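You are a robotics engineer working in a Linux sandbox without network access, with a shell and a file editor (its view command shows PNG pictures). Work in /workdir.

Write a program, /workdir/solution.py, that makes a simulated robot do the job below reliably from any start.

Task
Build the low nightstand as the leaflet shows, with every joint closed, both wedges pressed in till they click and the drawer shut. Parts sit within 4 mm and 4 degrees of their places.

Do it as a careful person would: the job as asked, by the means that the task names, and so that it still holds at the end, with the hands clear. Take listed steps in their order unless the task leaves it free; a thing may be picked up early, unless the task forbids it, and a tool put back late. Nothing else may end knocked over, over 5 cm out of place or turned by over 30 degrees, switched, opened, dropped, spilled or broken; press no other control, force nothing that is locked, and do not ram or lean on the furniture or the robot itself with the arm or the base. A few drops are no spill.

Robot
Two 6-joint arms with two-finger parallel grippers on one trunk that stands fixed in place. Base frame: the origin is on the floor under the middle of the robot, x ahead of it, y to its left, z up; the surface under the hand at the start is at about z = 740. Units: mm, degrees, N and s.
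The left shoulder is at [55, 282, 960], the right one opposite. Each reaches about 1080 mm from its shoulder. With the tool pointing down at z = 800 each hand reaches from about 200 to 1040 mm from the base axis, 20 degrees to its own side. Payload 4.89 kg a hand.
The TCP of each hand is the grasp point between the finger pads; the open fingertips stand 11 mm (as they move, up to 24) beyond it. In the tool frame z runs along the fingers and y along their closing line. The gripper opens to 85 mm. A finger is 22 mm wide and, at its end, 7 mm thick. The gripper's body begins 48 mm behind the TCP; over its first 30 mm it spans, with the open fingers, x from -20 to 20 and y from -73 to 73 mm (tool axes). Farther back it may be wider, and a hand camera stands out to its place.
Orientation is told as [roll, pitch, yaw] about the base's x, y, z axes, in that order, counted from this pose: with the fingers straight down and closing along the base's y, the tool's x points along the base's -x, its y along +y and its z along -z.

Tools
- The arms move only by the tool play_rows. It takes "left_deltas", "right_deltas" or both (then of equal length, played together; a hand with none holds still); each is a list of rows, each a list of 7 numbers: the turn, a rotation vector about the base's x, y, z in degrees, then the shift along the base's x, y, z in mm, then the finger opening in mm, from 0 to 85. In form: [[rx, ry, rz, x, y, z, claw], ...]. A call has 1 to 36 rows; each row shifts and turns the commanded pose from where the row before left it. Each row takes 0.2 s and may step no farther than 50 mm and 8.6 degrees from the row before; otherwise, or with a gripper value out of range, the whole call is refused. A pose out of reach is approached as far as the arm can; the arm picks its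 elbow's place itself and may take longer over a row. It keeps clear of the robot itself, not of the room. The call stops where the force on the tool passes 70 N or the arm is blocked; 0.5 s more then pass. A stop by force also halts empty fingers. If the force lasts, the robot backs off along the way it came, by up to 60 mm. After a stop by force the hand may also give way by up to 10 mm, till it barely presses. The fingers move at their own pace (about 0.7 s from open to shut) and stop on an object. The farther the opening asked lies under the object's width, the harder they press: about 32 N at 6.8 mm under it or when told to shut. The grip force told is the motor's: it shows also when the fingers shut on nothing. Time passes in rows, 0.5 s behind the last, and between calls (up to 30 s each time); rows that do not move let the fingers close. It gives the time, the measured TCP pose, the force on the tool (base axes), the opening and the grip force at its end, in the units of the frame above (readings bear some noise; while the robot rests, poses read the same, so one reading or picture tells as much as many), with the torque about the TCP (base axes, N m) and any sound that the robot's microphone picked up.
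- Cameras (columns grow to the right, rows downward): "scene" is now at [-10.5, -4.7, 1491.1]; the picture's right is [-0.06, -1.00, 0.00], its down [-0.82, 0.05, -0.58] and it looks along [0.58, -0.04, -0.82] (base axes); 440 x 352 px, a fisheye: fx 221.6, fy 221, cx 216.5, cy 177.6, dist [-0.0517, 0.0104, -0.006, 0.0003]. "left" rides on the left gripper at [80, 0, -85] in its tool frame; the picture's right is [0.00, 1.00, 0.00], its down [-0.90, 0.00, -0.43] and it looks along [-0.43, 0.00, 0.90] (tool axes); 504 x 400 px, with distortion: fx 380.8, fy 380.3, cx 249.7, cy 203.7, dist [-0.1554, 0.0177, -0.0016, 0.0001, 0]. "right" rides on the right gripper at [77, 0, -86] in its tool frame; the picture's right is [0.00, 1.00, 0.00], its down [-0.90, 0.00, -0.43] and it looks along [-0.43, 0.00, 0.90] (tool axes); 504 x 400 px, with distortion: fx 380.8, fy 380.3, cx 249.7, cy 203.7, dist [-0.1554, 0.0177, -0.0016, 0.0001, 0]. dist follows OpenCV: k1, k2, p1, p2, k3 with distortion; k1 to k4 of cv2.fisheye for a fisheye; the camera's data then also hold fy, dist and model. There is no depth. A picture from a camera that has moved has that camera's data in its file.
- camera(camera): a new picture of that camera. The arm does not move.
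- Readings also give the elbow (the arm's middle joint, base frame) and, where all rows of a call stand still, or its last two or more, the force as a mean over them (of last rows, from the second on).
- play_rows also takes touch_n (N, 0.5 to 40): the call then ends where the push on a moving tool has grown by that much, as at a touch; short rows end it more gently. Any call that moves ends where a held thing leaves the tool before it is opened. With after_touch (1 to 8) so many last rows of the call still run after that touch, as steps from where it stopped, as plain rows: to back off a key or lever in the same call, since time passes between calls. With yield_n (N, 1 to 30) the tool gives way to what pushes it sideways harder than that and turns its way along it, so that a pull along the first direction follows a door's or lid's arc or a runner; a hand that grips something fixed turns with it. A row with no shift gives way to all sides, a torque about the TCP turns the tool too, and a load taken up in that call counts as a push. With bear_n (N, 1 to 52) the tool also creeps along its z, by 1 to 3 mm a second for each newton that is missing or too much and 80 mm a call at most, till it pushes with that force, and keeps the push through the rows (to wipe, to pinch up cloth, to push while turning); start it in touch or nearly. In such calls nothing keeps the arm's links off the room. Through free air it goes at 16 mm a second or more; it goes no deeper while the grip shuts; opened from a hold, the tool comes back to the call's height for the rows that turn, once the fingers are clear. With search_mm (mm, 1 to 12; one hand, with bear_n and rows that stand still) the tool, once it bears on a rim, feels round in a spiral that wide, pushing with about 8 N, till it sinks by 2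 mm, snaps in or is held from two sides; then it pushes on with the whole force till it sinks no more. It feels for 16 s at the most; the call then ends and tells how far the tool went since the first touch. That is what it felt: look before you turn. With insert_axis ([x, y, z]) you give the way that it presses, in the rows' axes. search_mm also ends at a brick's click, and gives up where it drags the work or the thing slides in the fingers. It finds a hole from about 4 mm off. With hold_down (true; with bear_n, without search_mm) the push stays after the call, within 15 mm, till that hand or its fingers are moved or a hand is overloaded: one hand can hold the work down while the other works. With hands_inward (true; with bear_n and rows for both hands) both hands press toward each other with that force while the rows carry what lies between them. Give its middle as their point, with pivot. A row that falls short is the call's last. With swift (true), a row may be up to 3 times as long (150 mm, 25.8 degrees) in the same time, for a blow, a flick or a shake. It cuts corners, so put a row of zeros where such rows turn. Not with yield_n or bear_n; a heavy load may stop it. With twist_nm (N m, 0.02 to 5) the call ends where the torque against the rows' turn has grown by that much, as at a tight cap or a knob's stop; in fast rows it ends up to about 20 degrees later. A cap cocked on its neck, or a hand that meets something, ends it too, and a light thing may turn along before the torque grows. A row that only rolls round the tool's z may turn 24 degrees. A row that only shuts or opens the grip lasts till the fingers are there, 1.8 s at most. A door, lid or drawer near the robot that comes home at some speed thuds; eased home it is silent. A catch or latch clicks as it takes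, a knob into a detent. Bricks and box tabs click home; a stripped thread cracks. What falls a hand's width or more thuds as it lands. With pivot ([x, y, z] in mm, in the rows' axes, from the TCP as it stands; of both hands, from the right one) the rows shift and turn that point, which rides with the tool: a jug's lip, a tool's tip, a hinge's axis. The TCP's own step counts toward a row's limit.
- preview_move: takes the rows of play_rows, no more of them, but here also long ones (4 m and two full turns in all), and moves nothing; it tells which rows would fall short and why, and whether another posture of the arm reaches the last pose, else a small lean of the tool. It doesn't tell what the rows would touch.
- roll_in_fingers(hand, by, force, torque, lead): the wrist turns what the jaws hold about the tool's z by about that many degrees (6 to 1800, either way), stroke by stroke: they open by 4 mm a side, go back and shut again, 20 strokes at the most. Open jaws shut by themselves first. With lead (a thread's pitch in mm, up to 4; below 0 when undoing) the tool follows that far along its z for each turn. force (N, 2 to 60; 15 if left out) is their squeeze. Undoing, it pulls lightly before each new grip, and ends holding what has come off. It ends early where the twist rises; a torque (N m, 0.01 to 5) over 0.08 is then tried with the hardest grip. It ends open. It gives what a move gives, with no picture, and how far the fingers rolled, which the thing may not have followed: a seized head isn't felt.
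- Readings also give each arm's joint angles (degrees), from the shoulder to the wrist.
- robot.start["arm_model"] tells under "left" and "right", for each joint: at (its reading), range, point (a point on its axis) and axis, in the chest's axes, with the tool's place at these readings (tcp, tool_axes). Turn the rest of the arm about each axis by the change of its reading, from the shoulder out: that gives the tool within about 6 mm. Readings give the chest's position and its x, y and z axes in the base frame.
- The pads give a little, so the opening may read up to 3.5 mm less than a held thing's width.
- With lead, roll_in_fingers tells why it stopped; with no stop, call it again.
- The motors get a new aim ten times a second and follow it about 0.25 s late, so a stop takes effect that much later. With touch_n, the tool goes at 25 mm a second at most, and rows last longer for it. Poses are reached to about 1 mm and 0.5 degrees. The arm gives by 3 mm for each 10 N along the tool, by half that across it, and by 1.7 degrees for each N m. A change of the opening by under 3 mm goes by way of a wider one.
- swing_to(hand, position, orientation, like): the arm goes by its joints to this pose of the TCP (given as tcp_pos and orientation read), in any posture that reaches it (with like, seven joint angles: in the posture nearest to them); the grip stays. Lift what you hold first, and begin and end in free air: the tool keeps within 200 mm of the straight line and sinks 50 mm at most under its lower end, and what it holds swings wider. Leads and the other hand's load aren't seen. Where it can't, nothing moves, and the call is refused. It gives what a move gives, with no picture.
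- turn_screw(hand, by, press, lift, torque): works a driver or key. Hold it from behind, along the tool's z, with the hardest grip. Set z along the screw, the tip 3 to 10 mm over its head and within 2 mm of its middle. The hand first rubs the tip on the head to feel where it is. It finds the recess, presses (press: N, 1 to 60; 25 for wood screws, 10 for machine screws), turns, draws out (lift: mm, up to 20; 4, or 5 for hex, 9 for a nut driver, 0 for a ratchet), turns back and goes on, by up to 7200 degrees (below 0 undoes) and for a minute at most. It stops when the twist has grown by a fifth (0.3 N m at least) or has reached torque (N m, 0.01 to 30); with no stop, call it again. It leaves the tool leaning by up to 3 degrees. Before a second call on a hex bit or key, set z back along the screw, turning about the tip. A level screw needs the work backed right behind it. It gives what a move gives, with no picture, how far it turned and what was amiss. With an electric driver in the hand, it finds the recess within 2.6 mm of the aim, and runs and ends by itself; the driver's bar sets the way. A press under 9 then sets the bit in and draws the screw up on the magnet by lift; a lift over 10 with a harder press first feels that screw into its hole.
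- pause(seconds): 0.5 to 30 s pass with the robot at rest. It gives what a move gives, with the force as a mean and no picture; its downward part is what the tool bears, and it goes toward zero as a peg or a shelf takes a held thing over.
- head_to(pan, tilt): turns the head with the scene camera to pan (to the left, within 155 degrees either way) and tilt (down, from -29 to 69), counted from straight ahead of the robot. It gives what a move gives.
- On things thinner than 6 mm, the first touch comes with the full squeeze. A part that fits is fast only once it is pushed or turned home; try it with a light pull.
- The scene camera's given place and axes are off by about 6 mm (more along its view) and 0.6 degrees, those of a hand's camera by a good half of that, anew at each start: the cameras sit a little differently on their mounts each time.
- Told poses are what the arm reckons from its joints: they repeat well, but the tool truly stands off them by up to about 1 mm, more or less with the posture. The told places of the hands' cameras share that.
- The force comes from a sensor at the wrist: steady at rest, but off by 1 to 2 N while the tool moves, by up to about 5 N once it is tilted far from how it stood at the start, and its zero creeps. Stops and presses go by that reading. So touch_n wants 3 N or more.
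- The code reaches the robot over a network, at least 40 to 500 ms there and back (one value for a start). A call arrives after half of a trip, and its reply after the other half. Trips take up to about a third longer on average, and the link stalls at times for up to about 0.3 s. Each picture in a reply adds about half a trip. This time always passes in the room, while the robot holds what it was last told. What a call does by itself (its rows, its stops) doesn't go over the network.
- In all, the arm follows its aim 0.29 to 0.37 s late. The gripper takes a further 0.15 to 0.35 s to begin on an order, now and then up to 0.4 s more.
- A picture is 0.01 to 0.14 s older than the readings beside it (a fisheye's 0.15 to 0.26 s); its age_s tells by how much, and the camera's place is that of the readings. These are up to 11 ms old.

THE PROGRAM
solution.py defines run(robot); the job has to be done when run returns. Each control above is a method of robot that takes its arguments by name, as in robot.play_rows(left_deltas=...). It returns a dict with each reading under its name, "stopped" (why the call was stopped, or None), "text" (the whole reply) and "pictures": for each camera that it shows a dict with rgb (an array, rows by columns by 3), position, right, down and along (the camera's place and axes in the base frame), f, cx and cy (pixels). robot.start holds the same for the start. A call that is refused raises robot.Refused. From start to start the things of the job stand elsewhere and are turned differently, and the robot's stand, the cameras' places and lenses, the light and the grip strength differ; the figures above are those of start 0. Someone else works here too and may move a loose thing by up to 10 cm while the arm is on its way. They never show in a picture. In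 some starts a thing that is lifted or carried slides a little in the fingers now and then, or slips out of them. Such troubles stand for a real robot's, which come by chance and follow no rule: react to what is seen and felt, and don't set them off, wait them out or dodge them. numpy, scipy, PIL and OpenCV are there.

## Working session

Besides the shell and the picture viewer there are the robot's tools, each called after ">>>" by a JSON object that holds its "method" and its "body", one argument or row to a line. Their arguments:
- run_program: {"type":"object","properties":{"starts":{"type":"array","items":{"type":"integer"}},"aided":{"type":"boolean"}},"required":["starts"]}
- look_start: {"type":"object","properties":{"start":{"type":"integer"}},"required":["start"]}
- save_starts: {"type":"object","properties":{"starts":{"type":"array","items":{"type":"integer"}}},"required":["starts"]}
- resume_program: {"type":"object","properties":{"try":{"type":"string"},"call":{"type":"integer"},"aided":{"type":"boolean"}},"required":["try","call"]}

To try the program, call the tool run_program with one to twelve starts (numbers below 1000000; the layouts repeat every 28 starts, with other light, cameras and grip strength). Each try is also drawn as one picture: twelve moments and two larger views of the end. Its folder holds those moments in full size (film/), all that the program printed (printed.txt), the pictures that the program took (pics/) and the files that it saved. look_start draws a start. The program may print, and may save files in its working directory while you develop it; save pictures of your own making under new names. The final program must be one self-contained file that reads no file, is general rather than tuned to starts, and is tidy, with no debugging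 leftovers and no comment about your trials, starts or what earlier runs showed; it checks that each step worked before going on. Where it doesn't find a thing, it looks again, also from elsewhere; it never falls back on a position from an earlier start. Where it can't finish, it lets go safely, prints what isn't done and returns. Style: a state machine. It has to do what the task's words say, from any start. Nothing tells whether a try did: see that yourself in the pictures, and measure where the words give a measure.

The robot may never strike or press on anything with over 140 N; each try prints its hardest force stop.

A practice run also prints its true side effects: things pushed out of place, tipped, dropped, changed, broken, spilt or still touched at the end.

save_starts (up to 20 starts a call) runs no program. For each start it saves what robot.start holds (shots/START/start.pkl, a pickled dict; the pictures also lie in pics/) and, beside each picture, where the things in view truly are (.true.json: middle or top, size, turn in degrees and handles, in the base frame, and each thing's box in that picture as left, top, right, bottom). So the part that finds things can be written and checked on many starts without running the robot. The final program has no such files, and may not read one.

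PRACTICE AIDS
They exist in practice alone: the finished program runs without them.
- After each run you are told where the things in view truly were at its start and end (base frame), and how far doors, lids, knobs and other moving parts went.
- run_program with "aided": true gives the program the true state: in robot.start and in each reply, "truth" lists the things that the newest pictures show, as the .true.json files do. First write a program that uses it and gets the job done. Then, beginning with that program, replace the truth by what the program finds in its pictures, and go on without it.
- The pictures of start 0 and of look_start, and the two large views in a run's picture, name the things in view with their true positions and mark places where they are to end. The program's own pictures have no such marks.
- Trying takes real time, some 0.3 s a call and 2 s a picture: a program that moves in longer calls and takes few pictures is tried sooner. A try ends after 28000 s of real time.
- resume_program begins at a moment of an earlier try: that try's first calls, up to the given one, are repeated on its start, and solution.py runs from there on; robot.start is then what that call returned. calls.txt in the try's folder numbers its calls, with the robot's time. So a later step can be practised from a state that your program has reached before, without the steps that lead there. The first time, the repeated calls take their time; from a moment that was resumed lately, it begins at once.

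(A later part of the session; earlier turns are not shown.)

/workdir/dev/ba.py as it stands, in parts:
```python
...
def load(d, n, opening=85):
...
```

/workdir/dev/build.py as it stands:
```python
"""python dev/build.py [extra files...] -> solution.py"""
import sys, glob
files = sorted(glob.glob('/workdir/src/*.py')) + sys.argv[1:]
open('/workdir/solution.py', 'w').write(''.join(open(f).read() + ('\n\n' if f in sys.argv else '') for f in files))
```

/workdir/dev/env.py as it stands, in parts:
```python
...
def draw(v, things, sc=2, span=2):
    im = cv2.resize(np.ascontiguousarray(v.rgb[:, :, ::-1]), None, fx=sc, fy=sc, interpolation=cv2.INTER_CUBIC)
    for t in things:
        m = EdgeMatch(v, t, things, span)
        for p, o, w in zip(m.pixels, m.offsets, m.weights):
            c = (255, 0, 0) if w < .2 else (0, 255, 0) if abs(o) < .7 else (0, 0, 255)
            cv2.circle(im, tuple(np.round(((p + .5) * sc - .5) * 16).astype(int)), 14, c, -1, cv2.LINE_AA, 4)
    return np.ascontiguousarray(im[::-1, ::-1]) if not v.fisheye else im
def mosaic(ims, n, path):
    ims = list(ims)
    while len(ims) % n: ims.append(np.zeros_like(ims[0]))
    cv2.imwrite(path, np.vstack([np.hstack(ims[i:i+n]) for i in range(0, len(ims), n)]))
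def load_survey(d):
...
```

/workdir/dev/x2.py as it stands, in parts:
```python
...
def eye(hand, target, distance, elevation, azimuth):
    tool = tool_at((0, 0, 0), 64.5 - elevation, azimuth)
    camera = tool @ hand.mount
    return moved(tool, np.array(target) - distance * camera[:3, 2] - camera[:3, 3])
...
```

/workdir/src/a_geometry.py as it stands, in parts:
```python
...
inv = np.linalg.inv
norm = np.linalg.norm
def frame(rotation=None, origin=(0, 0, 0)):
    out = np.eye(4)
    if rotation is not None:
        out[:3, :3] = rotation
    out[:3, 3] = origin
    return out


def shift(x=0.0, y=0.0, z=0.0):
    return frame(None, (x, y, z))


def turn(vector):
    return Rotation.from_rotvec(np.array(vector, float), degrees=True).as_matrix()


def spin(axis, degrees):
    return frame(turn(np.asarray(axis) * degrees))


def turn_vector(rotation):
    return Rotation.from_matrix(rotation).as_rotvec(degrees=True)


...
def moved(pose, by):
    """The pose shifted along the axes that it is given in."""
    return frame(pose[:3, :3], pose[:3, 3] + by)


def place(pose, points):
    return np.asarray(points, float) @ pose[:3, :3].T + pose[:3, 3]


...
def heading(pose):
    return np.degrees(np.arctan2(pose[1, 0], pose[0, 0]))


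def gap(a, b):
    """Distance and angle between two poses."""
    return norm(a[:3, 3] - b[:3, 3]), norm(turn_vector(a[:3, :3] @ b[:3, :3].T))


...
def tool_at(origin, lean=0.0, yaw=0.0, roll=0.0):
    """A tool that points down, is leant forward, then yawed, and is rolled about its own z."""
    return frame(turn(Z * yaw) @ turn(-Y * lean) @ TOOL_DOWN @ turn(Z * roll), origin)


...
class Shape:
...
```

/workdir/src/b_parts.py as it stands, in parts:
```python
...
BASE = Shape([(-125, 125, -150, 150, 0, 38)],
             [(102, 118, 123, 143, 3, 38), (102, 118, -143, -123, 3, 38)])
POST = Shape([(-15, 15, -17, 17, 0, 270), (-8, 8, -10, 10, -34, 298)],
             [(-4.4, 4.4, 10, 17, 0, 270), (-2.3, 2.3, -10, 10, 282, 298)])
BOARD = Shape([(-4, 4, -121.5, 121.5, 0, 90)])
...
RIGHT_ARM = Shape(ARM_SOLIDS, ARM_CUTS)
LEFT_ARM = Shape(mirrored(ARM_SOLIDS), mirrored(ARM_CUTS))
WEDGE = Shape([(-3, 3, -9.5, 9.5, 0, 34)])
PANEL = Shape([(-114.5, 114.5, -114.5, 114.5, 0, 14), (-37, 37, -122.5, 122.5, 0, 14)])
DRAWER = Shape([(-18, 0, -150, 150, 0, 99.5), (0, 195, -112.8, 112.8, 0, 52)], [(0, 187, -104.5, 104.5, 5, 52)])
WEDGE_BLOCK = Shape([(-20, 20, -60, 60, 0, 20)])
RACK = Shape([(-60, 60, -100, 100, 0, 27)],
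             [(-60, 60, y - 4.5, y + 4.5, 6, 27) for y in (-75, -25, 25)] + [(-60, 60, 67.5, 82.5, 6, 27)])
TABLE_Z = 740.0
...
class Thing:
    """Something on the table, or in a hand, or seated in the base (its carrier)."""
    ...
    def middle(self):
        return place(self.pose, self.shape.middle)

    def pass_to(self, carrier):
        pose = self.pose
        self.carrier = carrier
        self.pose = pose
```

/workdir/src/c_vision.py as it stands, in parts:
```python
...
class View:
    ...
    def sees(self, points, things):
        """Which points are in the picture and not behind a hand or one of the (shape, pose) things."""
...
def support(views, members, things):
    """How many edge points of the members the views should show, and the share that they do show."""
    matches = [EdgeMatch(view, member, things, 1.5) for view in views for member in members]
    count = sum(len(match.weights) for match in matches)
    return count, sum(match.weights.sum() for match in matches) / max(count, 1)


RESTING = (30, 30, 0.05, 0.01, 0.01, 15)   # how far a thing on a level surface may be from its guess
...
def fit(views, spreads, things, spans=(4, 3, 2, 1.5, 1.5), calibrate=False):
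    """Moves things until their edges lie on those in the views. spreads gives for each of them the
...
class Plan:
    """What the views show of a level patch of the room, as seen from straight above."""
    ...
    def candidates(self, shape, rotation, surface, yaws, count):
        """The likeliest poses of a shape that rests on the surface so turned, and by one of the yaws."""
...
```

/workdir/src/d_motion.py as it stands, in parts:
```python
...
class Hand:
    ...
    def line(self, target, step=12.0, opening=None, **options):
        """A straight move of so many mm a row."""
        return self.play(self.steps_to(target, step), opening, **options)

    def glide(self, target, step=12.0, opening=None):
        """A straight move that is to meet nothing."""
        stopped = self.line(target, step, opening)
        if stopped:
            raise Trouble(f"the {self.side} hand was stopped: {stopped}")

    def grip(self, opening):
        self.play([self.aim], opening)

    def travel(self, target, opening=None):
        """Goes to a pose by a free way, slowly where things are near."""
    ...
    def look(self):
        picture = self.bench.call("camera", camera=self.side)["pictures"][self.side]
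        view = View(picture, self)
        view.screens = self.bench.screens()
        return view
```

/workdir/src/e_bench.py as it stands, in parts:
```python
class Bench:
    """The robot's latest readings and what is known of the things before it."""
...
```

View /tmp/a.png

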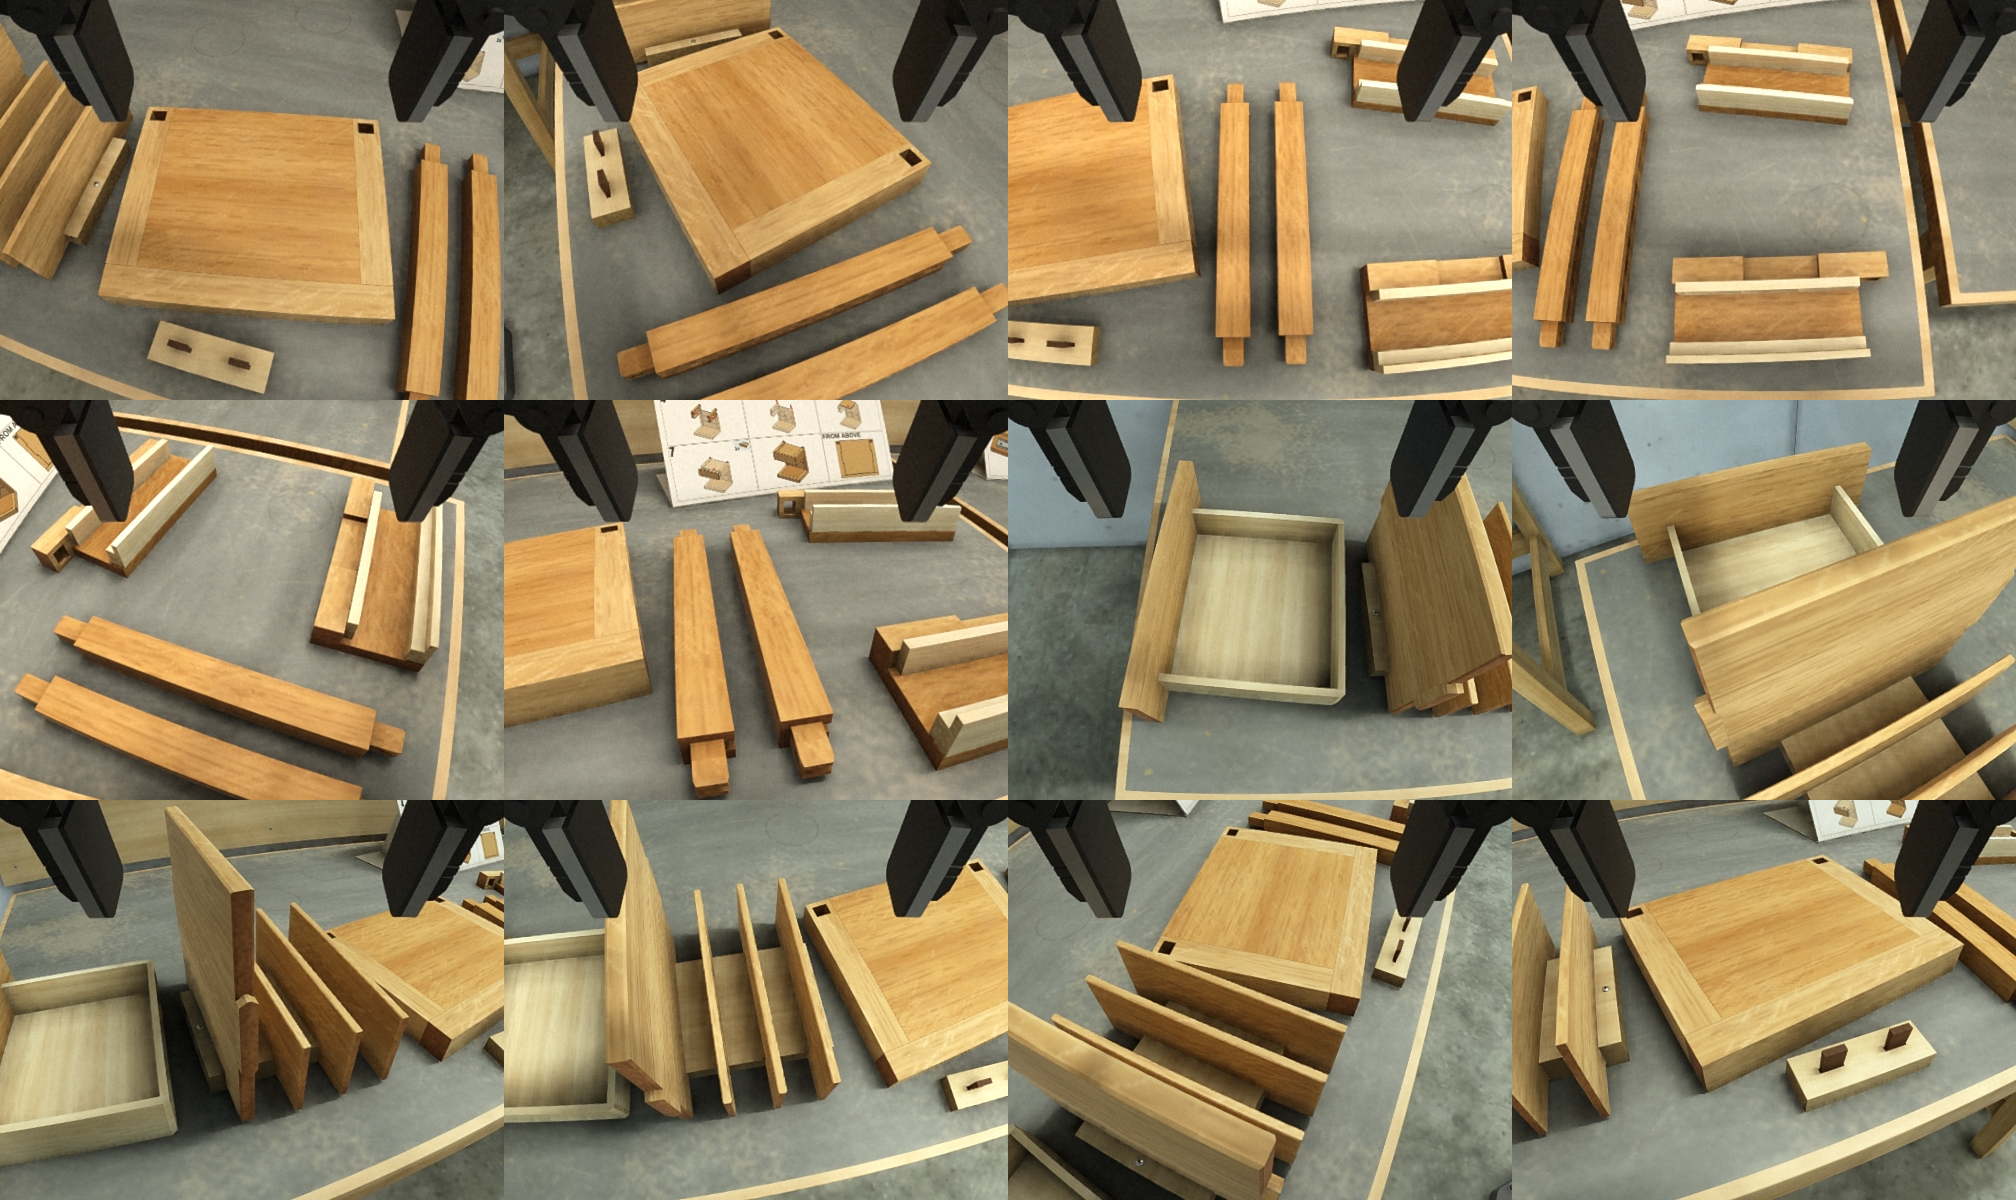

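```bash
cd /workdir; cat > /tmp/t.py <<'E'
exec(open('/workdir/dev/env.py').read())
LIE = {'base': np.eye(3), 'post': turn(Y*-90)@turn(Z*180), 'ra': np.array([[0,0,1],[1,0,0],[0,1,0.]]), 'la': np.array([[0,0,1],[-1,0,0],[0,-1,0.]]),
 'panel': np.array([[0,1,0],[0,0,-1],[-1,0,0.]]), 'dr': turn(Z*-90), 'board': turn(Z*90)}
def find(b, name, shape, R, views, middle, reach, surface=740, yaws=np.arange(0,360,3), n=4):
    t0=time.time()
    plan = Plan(views, middle, reach + norm(shape.high-shape.low)/2+4, b.things)
    res=[]
    for score,pose in plan.candidates(shape,R,surface,yaws,n):
        t=Thing(name,shape,pose); t1=time.time()
        fit(views,{t:RESTING},b.things+[t],spans=(3,2,1.5))
        c,s=support(views,[t],b.things+[t]); res.append((s,score,c,t))
    res.sort(key=lambda r:-r[0])
    print(name,'%.1fs'%(time.time()-t0),[(round(s,3),round(float(sc),3),c,t.middle.round().tolist()[:2],round(heading(frame(t.pose[:3,:3]@R.T)))) for s,sc,c,t in res[:3]])
    b.things.append(res[0][3]); return res[0][3]
for s in map(int,sys.argv[1:]):
    b,views,truth=load_survey(f'/workdir/runs/007_start{s}')
    base=find(b,'base',BASE,LIE['base'],views[:1],(930,-110),130,yaws=np.arange(-45,46,3))
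    t0=time.time()
    vs=[views[i] for i in (0,1,2,5,10,11)]
    fit(vs,{base:RESTING},b.things,spans=(12,9,6,4,3,2),calibrate=True)
    print(time.time()-t0,[h.mount_error for h in b.hands], support(vs,[base],b.things))
    fit(views,{},[],spans=(1,))
    R,L=views[:6],views[6:]
    find(b,'la',LEFT_ARM,LIE['la'],R[2:5],(930,-560),220)
    find(b,'ra',RIGHT_ARM,LIE['ra'],R[2:5],(930,-560),220)
    find(b,'p1',POST,LIE['post'],R[1:],(920,-350),150)
    find(b,'p2',POST,LIE['post'],R[1:],(920,-350),150)
    find(b,'panel',PANEL,LIE['panel'],L[:4],(900,230),100,746,np.arange(-20,21,2))
    find(b,'dr',DRAWER,LIE['dr'],L[:3],(920,400),130)
    for i in range(3): find(b,'b',BOARD,LIE['board'],L[2:],(900,150),100,746,np.arange(-20,21,2))
    find(b,'blk',WEDGE_BLOCK,np.eye(3),[views[i] for i in (0,1,11)],(760,-110),100,740,np.arange(-30,31,3))
    t0=time.time()
    fit(views,{t:RESTING for t in b.things},b.things,spans=(3,2,1.5,1.5),calibrate=True)
    print(time.time()-t0,[h.mount_error for h in b.hands])
    for t in b.things:
        tt=min(truth,key=lambda x:norm(t.middle-x['centre'])); print('  ',t.name,(t.middle-tt['centre']).round(1),'%d %.2f'%support(views,[t],b.things),end=';')
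    print()
    mosaic([draw(v,b.things,1) for v in views],4,'/tmp/a.png')
E
python /tmp/t.py 0 2
```

```text
base 0.3s [(np.float64(0.954), 0.686, 243, [952.0, -114.0], 4), (np.float64(0.466), 0.569, 247, [943.0, -115.0], 5), (np.float64(0.352), 0.517, 238, [948.0, -139.0], 0)]
0.20794034004211426 [array([ 0.25,  8.51,  3.55, -0.02,  0.25,  0.04]), array([-0.47,  3.28, -0.29,  0.3 , -0.13,  0.46])] (1523, np.float64(0.8626871847903368))
la 4.2s [(np.float64(0.909), 0.828, 926, [780.0, -580.0], -5), (np.float64(0.788), 0.662, 999, [952.0, -583.0], 4), (np.float64(0.675), 0.669, 1084, [950.0, -553.0], 3)]
ra 4.3s [(np.float64(0.899), 0.772, 1033, [950.0, -552.0], 4), (np.float64(0.321), 0.614, 1029, [956.0, -554.0], 9), (np.float64(0.297), 0.615, 1047, [942.0, -552.0], -3)]
p1 3.3s [(np.float64(0.848), 0.914, 1070, [916.0, -310.0], -180), (np.float64(0.839), 0.953, 1395, [922.0, -310.0], 0), (np.float64(0.451), 0.871, 1138, [898.0, -380.0], 0)]
p2 2.7s [(np.float64(0.454), 0.873, 1138, [898.0, -380.0], 0), (np.float64(0.372), 0.793, 1288, [892.0, -382.0], -178), (np.float64(0.258), 0.61, 1332, [893.0, -376.0], 177)]
panel 1.0s [(np.float64(0.761), 0.746, 1296, [900.0, 245.0], 0), (np.float64(0.273), 0.598, 1281, [901.0, 242.0], 6), (np.float64(0.262), 0.597, 1296, [906.0, 250.0], -4)]
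dr 1.7s [(np.float64(0.922), 0.726, 1203, [919.0, 402.0], -7), (np.float64(0.554), 0.625, 1244, [910.0, 402.0], -8), (np.float64(0.42), 0.574, 1430, [917.0, 391.0], 172)]
b 0.4s [(np.float64(0.755), 0.965, 608, [899.0, 146.0], 0), (np.float64(0.331), 0.677, 674, [898.0, 106.0], -6), (np.float64(0.307), 0.676, 562, [905.0, 160.0], -8)]
b 0.4s [(np.float64(0.877), 0.926, 378, [899.0, 195.0], 0), (np.float64(0.395), 0.755, 596, [900.0, 99.0], -2), (np.float64(0.376), 0.786, 383, [886.0, 196.0], 1)]
b 0.4s [(np.float64(0.724), 0.851, 599, [899.0, 96.0], 0), (np.float64(0.369), 0.717, 584, [901.0, 102.0], -4), (np.float64(0.28), 0.677, 590, [894.0, 98.0], 6)]
blk 0.2s [(np.float64(0.935), 0.923, 221, [752.0, -111.0], 0), (np.float64(0.217), 0.623, 238, [758.0, -110.0], 8), (np.float64(0.191), 0.519, 250, [756.0, -110.0], 21)]
1.839921474456787 [array([ 0.52,  7.3 ,  5.17, -0.28,  0.28,  0.1 ]), array([-0.03,  3.91, -0.32,  0.33, -0.19,  0.47])]
   base [ 0.  -1.2  0. ] 1875 0.88;   la [-1.1 -1.2 -0. ] 1211 0.88;   ra [-0.4 -0.7 -0. ] 1353 0.89;   p1 [-7.  -1.2  0. ] 1503 0.80;   p2 [-0.9  0.  -0. ] 1315 0.60;   panel [-0.1 -1.8 -0.4] 1522 0.82;   dr [ 0.3 -1.8 -0.3] 1419 0.93;   b [-0.3 -1.4 -0. ] 677 0.77;   b [-0.4 -1.6 -0. ] 559 0.87;   b [-0.2 -1.3 -0. ] 732 0.70;   blk [ -0.1  29.1 -15. ] 369 0.94;
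base 0.3s [(np.float64(0.915), 0.711, 258, [928.0, -113.0], 10), (np.float64(0.731), 0.574, 240, [934.0, -146.0], 10), (np.float64(0.249), 0.544, 263, [918.0, -114.0], 12)]
0.17632627487182617 [array([-2.43, -4.51,  1.87, -0.25,  0.04,  0.13]), array([ 2.66, -3.06,  0.22, -0.18,  0.18, -0.06])] (1537, np.float64(0.8975437848120268))
la 3.4s [(np.float64(0.842), 0.817, 992, [788.0, -573.0], 2), (np.float64(0.347), 0.627, 758, [1059.0, -573.0], -6), (np.float64(0.329), 0.624, 767, [1061.0, -551.0], -6)]
ra 3.6s [(np.float64(0.796), 0.697, 648, [1094.0, -555.0], -6), (np.float64(0.355), 0.637, 765, [1061.0, -551.0], -6), (np.float64(0.266), 0.594, 1139, [882.0, -346.0], -87)]
p1 2.8s [(np.float64(0.872), 0.947, 1151, [906.0, -380.0], 0), (np.float64(0.809), 0.862, 1013, [898.0, -316.0], -179), (np.float64(0.805), 0.915, 1201, [904.0, -316.0], 1)]
p2 3.8s [(np.float64(0.809), 0.852, 1013, [898.0, -316.0], -179), (np.float64(0.803), 0.908, 1201, [904.0, -316.0], 1), (np.float64(0.295), 0.73, 1199, [920.0, -314.0], 3)]
panel 1.5s [(np.float64(0.81), 0.767, 1360, [901.0, 246.0], 0), (np.float64(0.33), 0.613, 1353, [900.0, 252.0], 4), (np.float64(0.252), 0.593, 1311, [908.0, 252.0], -4)]
dr 2.3s [(np.float64(0.912), 0.733, 1177, [919.0, 408.0], -5), (np.float64(0.583), 0.585, 1343, [918.0, 399.0], 175), (np.float64(0.355), 0.623, 1166, [909.0, 410.0], -4)]
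b 0.5s [(np.float64(0.756), 0.946, 677, [899.0, 147.0], 0), (np.float64(0.33), 0.743, 656, [903.0, 152.0], -4), (np.float64(0.303), 0.816, 660, [886.0, 148.0], -2)]
b 0.5s [(np.float64(0.874), 0.878, 373, [899.0, 196.0], 0), (np.float64(0.392), 0.722, 615, [898.0, 104.0], -4), (np.float64(0.334), 0.804, 615, [899.0, 96.0], 2)]
b 0.7s [(np.float64(0.75), 0.866, 609, [899.0, 96.0], 0), (np.float64(0.391), 0.722, 615, [898.0, 104.0], -4), (np.float64(0.287), 0.684, 611, [902.0, 98.0], 6)]
blk 0.5s [(np.float64(0.914), 0.922, 239, [752.0, -111.0], 0), (np.float64(0.243), 0.586, 244, [744.0, -111.0], 9), (np.float64(0.209), 0.565, 240, [760.0, -110.0], 12)]
2.671570301055908 [array([-0.88, -4.88,  2.27, -0.32, -0.08,  0.25]), array([ 2.76, -3.75,  0.28, -0.26,  0.16,  0.07])]
   base [-0.4 -0.9  0. ] 1853 0.91;   la [-1.1 -0.8  0. ] 1272 0.84;   ra [-0.3 -0.8 -0. ] 822 0.80;   p1 [-1.1 -0.7 -0. ] 1340 0.88;   p2 [-7.1 -0.7  0. ] 1481 0.76;   panel [ 0.2 -0.5 -0.4] 1610 0.81;   dr [ 0.8 -0.5 -0.3] 1391 0.91;   b [-0.7 -0.3 -0. ] 778 0.78;   b [-0.1 -0.5 -0. ] 593 0.86;   b [-0.5 -0.4 -0.1] 758 0.72;   blk [ -0.4  29.7 -15. ] 383 0.93;
```

```bash
cd /workdir; cat > src/f_finding.py <<'E'


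# ---------------------------------------------------------------------------
# Finding the parts
# ---------------------------------------------------------------------------
SHOWN = 0.6   # the share of a thing's edges that the pictures must show for it to count as found
OVERVIEWS = {   # where the hand cameras look: target, distance, elevation, azimuth
    "right": [((940, -110, 760), 450, 62, 15), ((900, -200, 760), 380, 55, 70), ((920, -350, 760), 430, 70, 0),
              ((920, -560, 760), 450, 68, 0), ((900, -480, 760), 380, 55, -70), ((920, -380, 760), 360, 35, -10)],
    "left": [((850, -60, 760), 360, 45, -20), ((880, 50, 770), 430, 55, -65), ((900, 150, 790), 430, 65, -10),
             ((900, 200, 800), 420, 40, -20), ((880, 380, 780), 400, 55, 65), ((920, 400, 780), 450, 65, 0)]}
UNSEEN = Shape([(700, 1200, -740, 553, TABLE_Z, 850), (770, 1030, 130, 370, TABLE_Z, 985)])


def looking_at(hand, target, distance, elevation, azimuth):
    """The tool pose from which the hand's camera looks at the target."""
    tool = tool_at((0, 0, 0), 64.5 - elevation, azimuth)
    camera = tool @ hand.mount
    return moved(tool, np.array(target) - distance * camera[:3, 2] - camera[:3, 3])


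def recognise(views, thing, others, middle, reach, rests, yaws, spread=RESTING):
    """Searches the views for a thing that rests near the middle in one of the ways (rotation, height of the
    surface). Gives it the best pose found, and tells whether that shows well enough."""
    shape = thing.shape
    views = [view for view in views if view.sees(np.array([(*middle[:2], TABLE_Z)]) + np.outer(
        [0, -1, 1, 0, 0], X * reach) + np.outer([0, 0, 0, -1, 1], Y * reach), []).any()]
    plan = Plan(views, middle, reach + norm(shape.high - shape.low) / 2 + 4, others)
    best, before = (0.0, None), thing.pose
    for rotation, surface in rests:
        for _, pose in plan.candidates(shape, rotation, surface, yaws, 3):
            thing.pose = pose
            fit(views, {thing: spread}, others + [thing], (5, 3, 2, 1.5))
            count, share = support(views, [thing], others + [thing])
            if share > SHOWN and count * (share - 0.45) > best[0]:
                best = count * (share - 0.45), thing.pose
    thing.pose = before if best[1] is None else best[1]
    return best[1] is not None
E
cat > dev/hook.py <<'E'

# ---- development aids (never part of the final program) ----
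import pickle, time, sys, traceback
np.set_printoptions(suppress=True, linewidth=220, precision=2)
LOG = open('log.txt', 'w', buffering=1)
def log(*a): print(*a, file=LOG)
class Proxy:
    def __init__(s, robot, n=0):
        s._r, s.n, s.start, s.Refused, s.truth, s.t = robot, n, robot.start, robot.Refused, None, 0
    def __getattr__(s, name):
        f = getattr(s._r, name)
        def call(**k):
            t0 = time.time()
            s.n += 1
            try: r = f(**k)
            except s.Refused as e:
                log(s.n, name, 'REFUSED', e); raise
            if r.get('truth'): s.truth = r['truth']
            o = {a: (np.round(b, 2).tolist() if not isinstance(b, (str, bool)) else b) for a, b in k.items() if not a.endswith('_deltas')}
            msg = ''
            for h in ('left', 'right'):
                if h + '_deltas' in k:
                    d = np.array(k[h + '_deltas'])
                    msg += f" {h[0].upper()}x{len(d)} d={d[:, 3:6].sum(0).round(1).tolist()} c={d[-1, 6]:.0f} -> {r[h + '_tcp_pos']} {r[h + '_orientation']} F{r[h + '_wrist_force']} M{r[h + '_moment']} w={r[h + '_width']} g={r[h + '_grip_force']}"
            extra = [l for l in r['text'].split('\n') if l and not l.startswith(('time', 'left_', 'right_', 'chest', 'head ', 'left joints', 'right joints'))] if name != 'camera' else ''
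            s.t = r.get('time', s.t)
            log(f"{s.n} t={s.t} {name if name != 'play_rows' else ''}{o or ''}{msg}", extra or '')
            return r
        return call
class _P(pickle.Pickler):
    def persistent_id(s, o):
        if isinstance(o, Proxy): return 'ROBOT'
        if isinstance(o, (type, Shape)) or type(o).__name__ in ('Kind', 'function'):
            for k, v in globals().items():
                if v is o: return k
class _U(pickle.Unpickler):
    def persistent_load(s, k): return s.robot if k == 'ROBOT' else globals()[k]
def save_state(robot, obj, tag):
    with open(f'state_{robot.n:04d}_{tag}.pkl', 'wb') as f: _P(f).dump(obj)
def load_state(robot, path):
    u = _U(open(path, 'rb')); u.robot = robot
    if robot is not None: robot.n = int(path.split('state_')[1][:4])
    return u.load()
def pose_text(T):
    return f"{T[:3, 3].round(1).tolist()} rot {turn_vector(T[:3, :3]).round(2).tolist()}"
E
cat > dev/x3.py <<'E'
LIE = {'base': np.eye(3), 'post': turn(Y*-90)@turn(Z*180), 'ra': np.array([[0,0,1],[1,0,0],[0,1,0.]]), 'la': np.array([[0,0,1],[-1,0,0],[0,-1,0.]]),
 'panel': np.array([[0,1,0],[0,0,-1],[-1,0,0.]]), 'dr': turn(Z*-90), 'board': turn(Z*90)}
def survey(b):
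    b.things = [Thing('unseen', UNSEEN, np.eye(4))]
    views = []
    for h in (b.right, b.left):
        for spec in OVERVIEWS[h.side]:
            h.travel(looking_at(h, *spec)); views.append(h.look())
    b.things = []
    def find(name, shape, R, vs, middle, reach, surface=740, yaws=np.arange(-36, 37, 2)):
        t = Thing(name, shape, np.eye(4))
        ok = recognise(vs, t, b.things, middle, reach, [(R, surface)], yaws)
        log(name, ok, t.middle); b.things.append(t); return t
    base = find('base', BASE, np.eye(3), views[:1], (930, -110), 130)
    fit([views[i] for i in (0, 1, 2, 5, 6, 7)], {base: RESTING}, b.things, (12, 9, 6, 4, 3, 2), True)
    fit(views, {}, [], (1,))
    R, L = views[:6], views[6:]
    find('la', LEFT_ARM, LIE['la'], R[2:5], (930, -560), 220); find('ra', RIGHT_ARM, LIE['ra'], R[2:5], (930, -560), 220)
    find('p1', POST, LIE['post'], R[1:], (920, -350), 150); find('p2', POST, LIE['post'], R[1:], (920, -350), 150)
    find('panel', PANEL, LIE['panel'], L[2:], (900, 230), 100, 746); find('dr', DRAWER, LIE['dr'], L[3:], (920, 400), 130)
    for i in range(3): find('b%d' % i, BOARD, LIE['board'], L[:4], (900, 150), 100, 746)
    blk = find('blk', WEDGE_BLOCK, np.eye(3), [views[i] for i in (0, 1, 6)], (760, -110), 100)
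    b.things += [Thing('rack', RACK, shift(909, 171, 740)), Thing('w1', WEDGE, blk.pose @ shift(0, 30, 8)), Thing('w2', WEDGE, blk.pose @ shift(0, -30, 8))]
    fit(views, {t: RESTING for t in b.things}, b.things, (4, 3, 2, 1.5, 1.5), True)
    log([h.mount_error for h in b.hands], [(t.name, t.middle.round(1), round(support(views, [t], b.things)[1], 2)) for t in b.things])
def pick(h, t, grasp, opening, back=60):
    tool = t.pose @ grasp
    h.travel(tool @ shift(z=-back), opening); h.glide(tool, 10); h.grip(0)
    t.pass_to(h); t.local = inv(grasp); t.held_width = h.width; h.load = t
def release(h, opening, back=60):
    t, h.load = h.load, None; t.pass_to(None); h.grip(opening); h.glide(h.aim @ shift(z=-back), 15)
def post_grasp(z, lean, roll=0): return tool_at((0, 0, z), lean, 0, roll)
def run(robot):
    robot = Proxy(robot); b = Bench(robot); survey(b); save_state(robot, b, 'surveyed')
    T = {t.name: t for t in b.things}; h = b.right; base = T['base']
    p = max(T['p1'], T['p2'], key=lambda t: t.middle[1])
    pick(h, p, post_grasp(150, 70, 180), 44)
    h.glide(moved(h.aim, 70 * Z), 15)
    spot = frame(turn(Z * 25) @ LIE['post']); spot = moved(spot, base.middle + (-30, -40, 34) - place(spot, POST.middle))
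    h.travel(moved(spot, 25 * Z) @ inv(p.local)); h.line(moved(h.aim, -30 * Z), 5, touch_n=5); release(h, 60)
    v = h.look(); fit([v], {p: RESTING, base: RESTING}, b.things); log('post', gap(p.pose, spot), support([v], [p], b.things))
    pick(h, p, post_grasp(70, 52), 56)
    h.glide(moved(h.aim, 80 * Z), 15)
    seat = base.pose @ shift(110, -133, 38)
    h.travel(moved(seat, 60 * Z) @ inv(p.local))
    h.glide(moved(seat, 42 * Z) @ inv(p.local))
    v = h.look()
    save_state(robot, (b, v), 'above')
E
python dev/build.py dev/hook.py dev/x3.py; cat > /tmp/t.py <<'E'
exec(open('/workdir/dev/env.py').read())
for r in (0,180): print((frame(turn(Y*-90)@turn(Z*180))@tool_at((0,0,0),70,0,r))[:3,:3])
E
python /tmp/t.py
```

```text
[[ 0.94 -0.    0.34]
 [-0.   -1.    0.  ]
 [ 0.34 -0.   -0.94]]
[[-0.94 -0.    0.34]
 [-0.    1.    0.  ]
 [-0.34  0.   -0.94]]
```

>>> {"method": "run_program", "body": {
  "starts": [0],
  "aided": true
}}

```text
start 0: the program ran to its end; ended at 97 s after 40 calls; force stops 0; side effects: low post is still touched; picture: runs/008_start0/film.png
truly, at the start (base frame, mm): nightstand base middle [954.0, -114.0, 759.0], turned -86.0 degrees; grooved post middle [923.0, -309.0, 755.0], turned -90.0 degrees; left side arm middle [781.0, -579.0, 765.0], turned 148.0 degrees; grooved post middle [899.0, -381.0, 755.0], turned -89.0 degrees; right side arm middle [951.0, -552.0, 765.0], turned 29.0 degrees; back board middle [900.0, 97.0, 791.0], turned 0.0 degrees; back board middle [900.0, 147.0, 791.0], turned 0.0 degrees; back board middle [900.0, 197.0, 791.0], turned 0.0 degrees; lugged top panel middle [900.0, 247.0, 861.0], turned 0.0 degrees; oak-fronted drawer box middle [919.0, 404.0, 790.0], turned 173.0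 degrees; walnut wedge middle [753.0, -80.0, 765.0], turned -90.0 degrees; walnut wedge middle [753.0, -140.0, 765.0], turned -90.0 degrees
truly, at the end (base frame, mm): nightstand base middle [954.0, -114.0, 759.0], turned -86.0 degrees; grooved post middle [1156.0, -235.0, 971.0], turned 93.0 degrees; back board middle [900.0, 97.0, 791.0], turned 0.0 degrees; back board middle [900.0, 147.0, 791.0], turned 0.0 degrees; back board middle [900.0, 197.0, 791.0], turned 0.0 degrees; lugged top panel middle [900.0, 247.0, 861.0], turned 0.0 degrees; oak-fronted drawer box middle [919.0, 404.0, 790.0], turned 173.0 degrees; leaflet middle [1291.0, -405.0, 873.0], turned -106.0 degrees
```

```bash
cd /workdir; d=$(ls -d runs/* | tail -1); echo $d; tail -n +26 $d/log.txt | cut -c1-330; ls $d $d/pics | tail -30
```

```text
runs/008_start0
la True [ 779.76 -579.62  764.99]
ra True [ 950.31 -552.08  765.  ]
p1 True [ 921.6  -309.75  755.  ]
p2 True [ 897.96 -381.24  755.  ]
panel True [899.37 245.15 860.54]
dr True [918.34 401.96 789.75]
b0 True [899.16 146.15 791.  ]
b1 True [898.99 196.02 791.  ]
b2 True [899.2   96.   790.99]
blk True [ 752.27 -111.05  750.  ]
[array([ 0.88,  7.35,  5.04, -0.28,  0.26,  0.08]), array([-0.01,  3.86, -0.22,  0.33, -0.21,  0.45])] [('base', array([ 954.2, -115.3,  759. ]), np.float64(0.88)), ('la', array([ 780. , -580.2,  765. ]), np.float64(0.88)), ('ra', array([ 950.7, -552.8,  765. ]), np.float64(0.89)), ('p1', array([ 922. , -310.2,  755. ]), np.floa
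25 t=60.5  Rx6 d=[144.9, 37.2, -117.9] c=44 -> [883.0, -310.2, 811.3] [-0.2, -19.9, 0.1] F[-0.9, 0.6, 0.8] M[-0.04, -0.09, -0.03] w=44.0 g=0.1 
26 t=62.5  Rx6 d=[20.5, 0.1, -56.4] c=44 -> [901.7, -310.2, 764.0] [-0.2, -19.9, 0.1] F[-10.2, 0.6, 19.3] M[0.02, 0.26, -0.01] w=45.1 g=3.6 
27 t=64.3  Rx1 d=[0.0, 0.0, 0.0] c=0 -> [902.9, -309.6, 765.6] [0.0, -20.1, 0.3] F[-8.5, 0.1, 21.6] M[0.01, 0.27, -0.05] w=33.9 g=31.7 
28 t=66.1  Rx5 d=[0.0, 0.0, 70.0] c=0 -> [903.9, -310.1, 824.5] [0.0, -20.0, 0.2] F[-0.7, 0.8, -1.1] M[-0.07, 0.0, -0.05] w=33.9 g=32.3 
29 t=69.6  Rx12 d=[3.9, 147.4, -7.0] c=0 -> [907.6, -163.2, 817.2] [0.1, -20.2, 25.0] F[-0.4, 0.6, -1.4] M[-0.06, -0.01, -0.04] w=33.9 g=31.9 
30 t=71.3 {'touch_n': 5} Rx6 d=[0.0, 0.0, -30.0] c=0 -> [908.0, -163.0, 805.7] [0.1, -20.6, 25.0] F[-1.2, 0.6, -1.2] M[-0.06, -0.15, -0.02] w=33.9 g=32.1 ["stopped in row 5 (right hand): the force on the tool changed by as much as was asked; the commanded pose now lies on the row's line, as far along as the tool got"]
31 t=72.7  Rx1 d=[0.0, 0.0, 0.0] c=60 -> [907.2, -162.9, 806.0] [-0.1, -19.9, 25.1] F[-0.5, 0.2, 1.4] M[-0.01, -0.02, 0.0] w=60.5 g=0.0 
32 t=74.3  Rx4 d=[-19.1, -9.0, 56.2] c=60 -> [888.1, -171.9, 861.2] [-0.1, -19.9, 25.1] F[-0.1, 0.3, 0.7] M[-0.02, -0.01, -0.02] w=60.5 g=0.0 
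33 t=74.3 camera{'camera': 'right'} 
post (np.float64(46.412839655230044), np.float64(0.9340739882468715)) (342, np.float64(0.1811726549834288))
34 t=82.8  Rx35 d=[97.0, 46.8, -8.4] c=56 -> [984.4, -125.3, 853.3] [-0.1, 39.3, -154.2] F[-1.6, 0.6, 1.3] M[-0.08, -0.11, -0.11] w=56.3 g=0.1 
35 t=84.8  Rx6 d=[33.7, 16.3, -46.9] c=56 -> [1018.4, -108.6, 806.9] [-0.2, 39.3, -154.3] F[-1.3, 0.8, 0.5] M[-0.07, -0.14, -0.1] w=56.3 g=0.2 
36 t=86.4  Rx1 d=[0.0, 0.0, 0.0] c=0 -> [1018.3, -108.7, 806.7] [-0.2, 39.4, -154.3] F[-1.3, 1.1, 0.1] M[0.0, -0.34, -0.11] w=33.9 g=32.1 
37 t=88.4  Rx6 d=[0.0, 0.0, 80.0] c=0 -> [1018.7, -108.6, 886.4] [-0.2, 39.3, -154.4] F[-2.0, 1.5, -1.7] M[-0.08, -0.35, -0.22] w=33.9 g=32.1 
38 t=95.9  Rx33 d=[52.7, -131.3, 21.5] c=0 -> [1071.6, -240.5, 908.1] [-0.5, -51.4, 3.9] F[-1.4, 1.9, -1.5] M[-0.11, 0.07, -0.23] w=33.9 g=31.1 
39 t=97.1  Rx2 d=[0.0, 0.0, -18.0] c=0 -> [1071.1, -240.5, 889.5] [-0.5, -51.4, 4.0] F[-1.6, 1.5, -0.7] M[-0.08, 0.15, -0.17] w=33.9 g=31.5 
40 t=97.1 camera{'camera': 'right'} 
000_scene.json
000_scene.png
002_right.json
002_right.png
004_right.json
004_right.png
007_right.json
007_right.png
010_right.json
010_right.png
012_right.json
012_right.png
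015_right.json
015_right.png
017_left.json
017_left.png
020_left.json
020_left.png
022_left.json
022_left.png
024_left.json
024_left.png
027_left.json
027_left.png
029_left.json
029_left.png
041_right.json
041_right.png
051_right.json
051_right.png
```

```bash
cd /workdir; ls runs/008_start0 runs/008_start0/film; python - <<'E'
import cv2,numpy as np
a=[cv2.resize(cv2.imread(f'/workdir/runs/008_start0/pics/{n}_right.png')[::-1,::-1],None,fx=1.6,fy=1.6) for n in ('041','051')]
cv2.imwrite('/tmp/a.png',np.hstack(a))
E
```

```text
runs/008_start0:
calls.txt
film
film.png
log.txt
pics
printed.txt
solution.py
state_0024_surveyed.pkl
state_0040_above.pkl

runs/008_start0/film:
00_0s.png
01_5s.png
02_10s.png
03_16s.png
04_22s.png
05_30s.png
06_66s.png
07_71s.png
08_83s.png
09_88s.png
10_96s.png
11_97s.png
```

View /tmp/a.png

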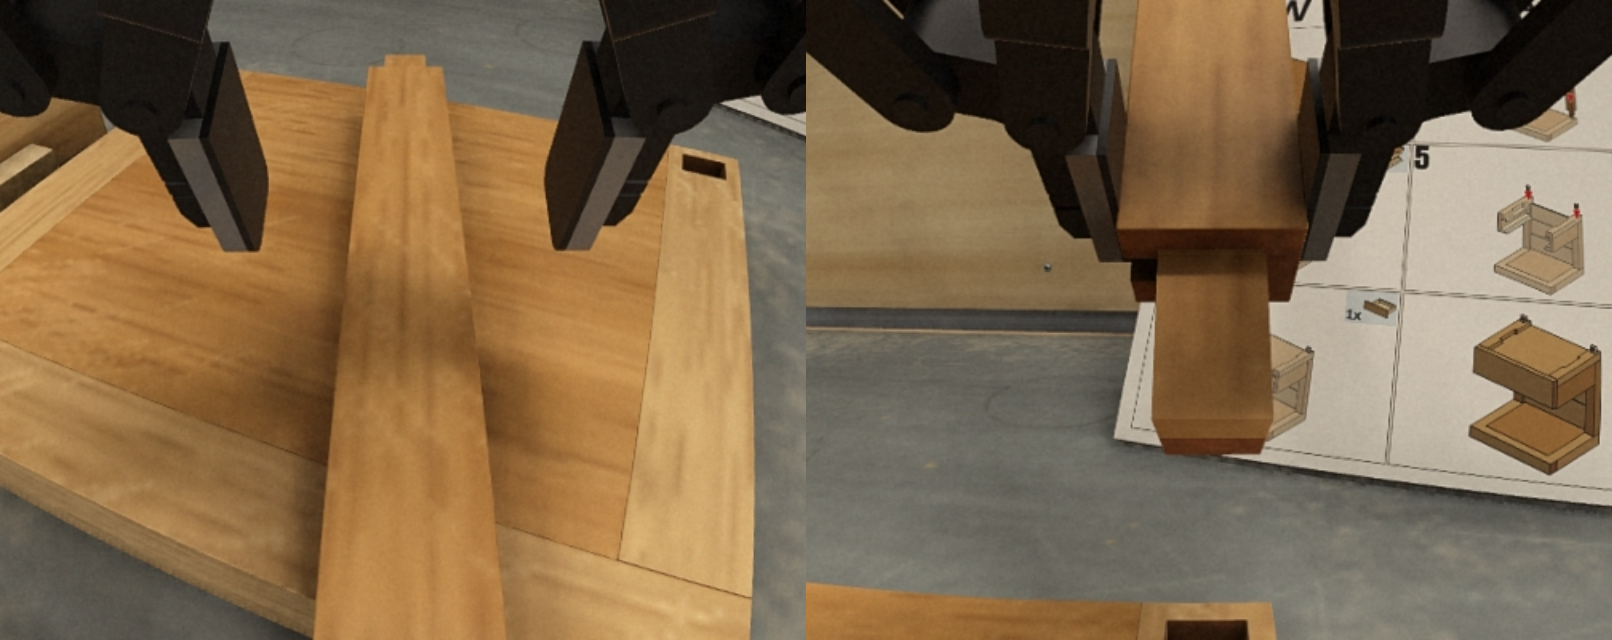

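View /workdir/runs/008_start0/film.png

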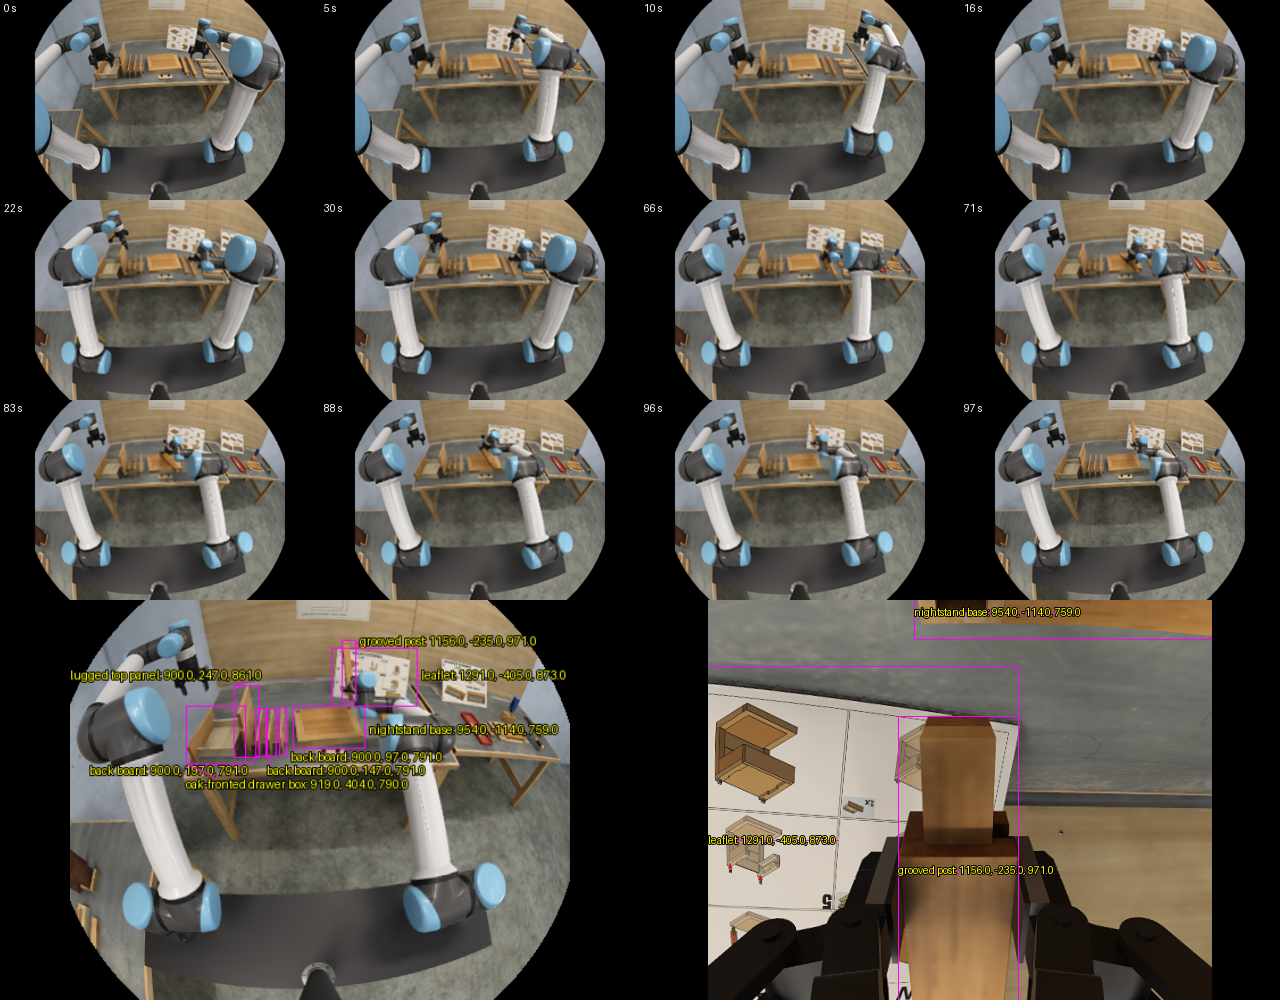

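```bash
cd /workdir; python - <<'E'
s=open('dev/x3.py').read()
head=s[:s.index("def post_grasp")]
open('dev/xlib.py','w').write(head+'''def post_grasp(z, lean, roll=0, yaw=0):
    r = np.radians(lean)
    return spin(Z, yaw) @ tool_at((11 - 22.8 * np.sin(r) - 11 * np.cos(r), 0, z), lean, 0, roll)
HELD = (4, 1, 4, 0.5, 5, 0.5)
def resume(robot, path):
    robot = Proxy(robot); s = load_state(robot, path); b = s[0] if isinstance(s, tuple) else s
    if 'left_tcp_pos' in robot.start: b.reading = robot.start
    return robot, s
def rel(a, b):
    d = inv(a) @ b
    return np.r_[d[:3, 3], turn_vector(d[:3, :3])].round(2)
''')
E
cat > dev/x4.py <<'E'
def run(robot):
    robot, b = resume(robot, '/workdir/runs/008_start0/state_0024_surveyed.pkl')
    T = {t.name: t for t in b.things}; h = b.right; base = T['base']
    p = max(T['p1'], T['p2'], key=lambda t: t.middle[1])
    pick(h, p, post_grasp(140, 70, 180), 44)
    h.glide(moved(h.aim, 70 * Z), 15)
    spot = frame(turn(Z * 25) @ LIE['post']); spot = moved(spot, base.middle + (-30, -40, 34) - place(spot, POST.middle))
    h.travel(moved(spot, 25 * Z) @ inv(p.local)); h.line(moved(h.aim, -30 * Z), 5, touch_n=4)
    release(h, 60); p.pose = spot
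    v = h.look(); fit([v], {p: RESTING}, b.things); log('post', rel(spot, p.pose), support([v], [p], b.things))
    pick(h, p, post_grasp(78, 52), 56)
    b.call('pause', seconds=1)
    h.glide(moved(h.aim, 80 * Z), 15)
    b.call('pause', seconds=1)
    l0 = p.local; v = h.look(); fit([v], {p: HELD}, b.things, (8, 6, 4, 3, 2, 1.5)); log('in hand', rel(l0, p.local), support([v], [p], b.things))
    seat = base.pose @ shift(110, -133, 38)
    h.travel(moved(seat, 60 * Z) @ inv(p.local))
    v = h.look(); fit([v], {p: HELD}, b.things, (8, 6, 4, 3, 2, 1.5)); log('in hand', rel(l0, p.local), support([v], [p], b.things))
    h.glide(moved(seat, 42 * Z) @ inv(p.local))
    v = h.look()
    save_state(robot, (b, v), 'above')
E
python dev/build.py dev/hook.py dev/xlib.py dev/x4.py
```

```text
(no output)
```

>>> {"method": "resume_program", "body": {
  "try": "008_start0",
  "call": 24
}}

```text
start 0: the program ran to its end; ended at 75 s after 20 calls; force stops 0; side effects: low post is still touched; picture: runs/009_start0/film.png
truly, at the start (base frame, mm): nightstand base middle [954.0, -114.0, 759.0], turned -86.0 degrees; grooved post middle [923.0, -309.0, 755.0], turned -90.0 degrees; left side arm middle [781.0, -579.0, 765.0], turned 148.0 degrees; grooved post middle [899.0, -381.0, 755.0], turned -89.0 degrees; right side arm middle [951.0, -552.0, 765.0], turned 29.0 degrees; back board middle [900.0, 97.0, 791.0], turned 0.0 degrees; back board middle [900.0, 147.0, 791.0], turned 0.0 degrees; back board middle [900.0, 197.0, 791.0], turned 0.0 degrees; lugged top panel middle [900.0, 247.0, 861.0], turned 0.0 degrees; oak-fronted drawer box middle [919.0, 404.0, 790.0], turned 173.0 degrees; walnut wedge middle [753.0, -80.0, 765.0],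 turned -90.0 degrees; walnut wedge middle [753.0, -140.0, 765.0], turned -90.0 degrees
truly, at the end (base frame, mm): nightstand base middle [954.0, -114.0, 759.0], turned -86.0 degrees; grooved post middle [1071.0, -240.0, 950.0], turned 94.0 degrees; left side arm middle [781.0, -579.0, 765.0], turned 148.0 degrees; grooved post middle [899.0, -381.0, 755.0], turned -89.0 degrees; back board middle [900.0, 97.0, 791.0], turned 0.0 degrees; back board middle [900.0, 147.0, 791.0], turned 0.0 degrees; back board middle [900.0, 197.0, 791.0], turned 0.0 degrees; lugged top panel middle [900.0, 247.0, 861.0], turned 0.0 degrees; oak-fronted drawer box middle [919.0, 404.0, 790.0], turned 173.0 degrees; leaflet middle [1291.0, -405.0, 873.0], turned -106.0 degrees
```

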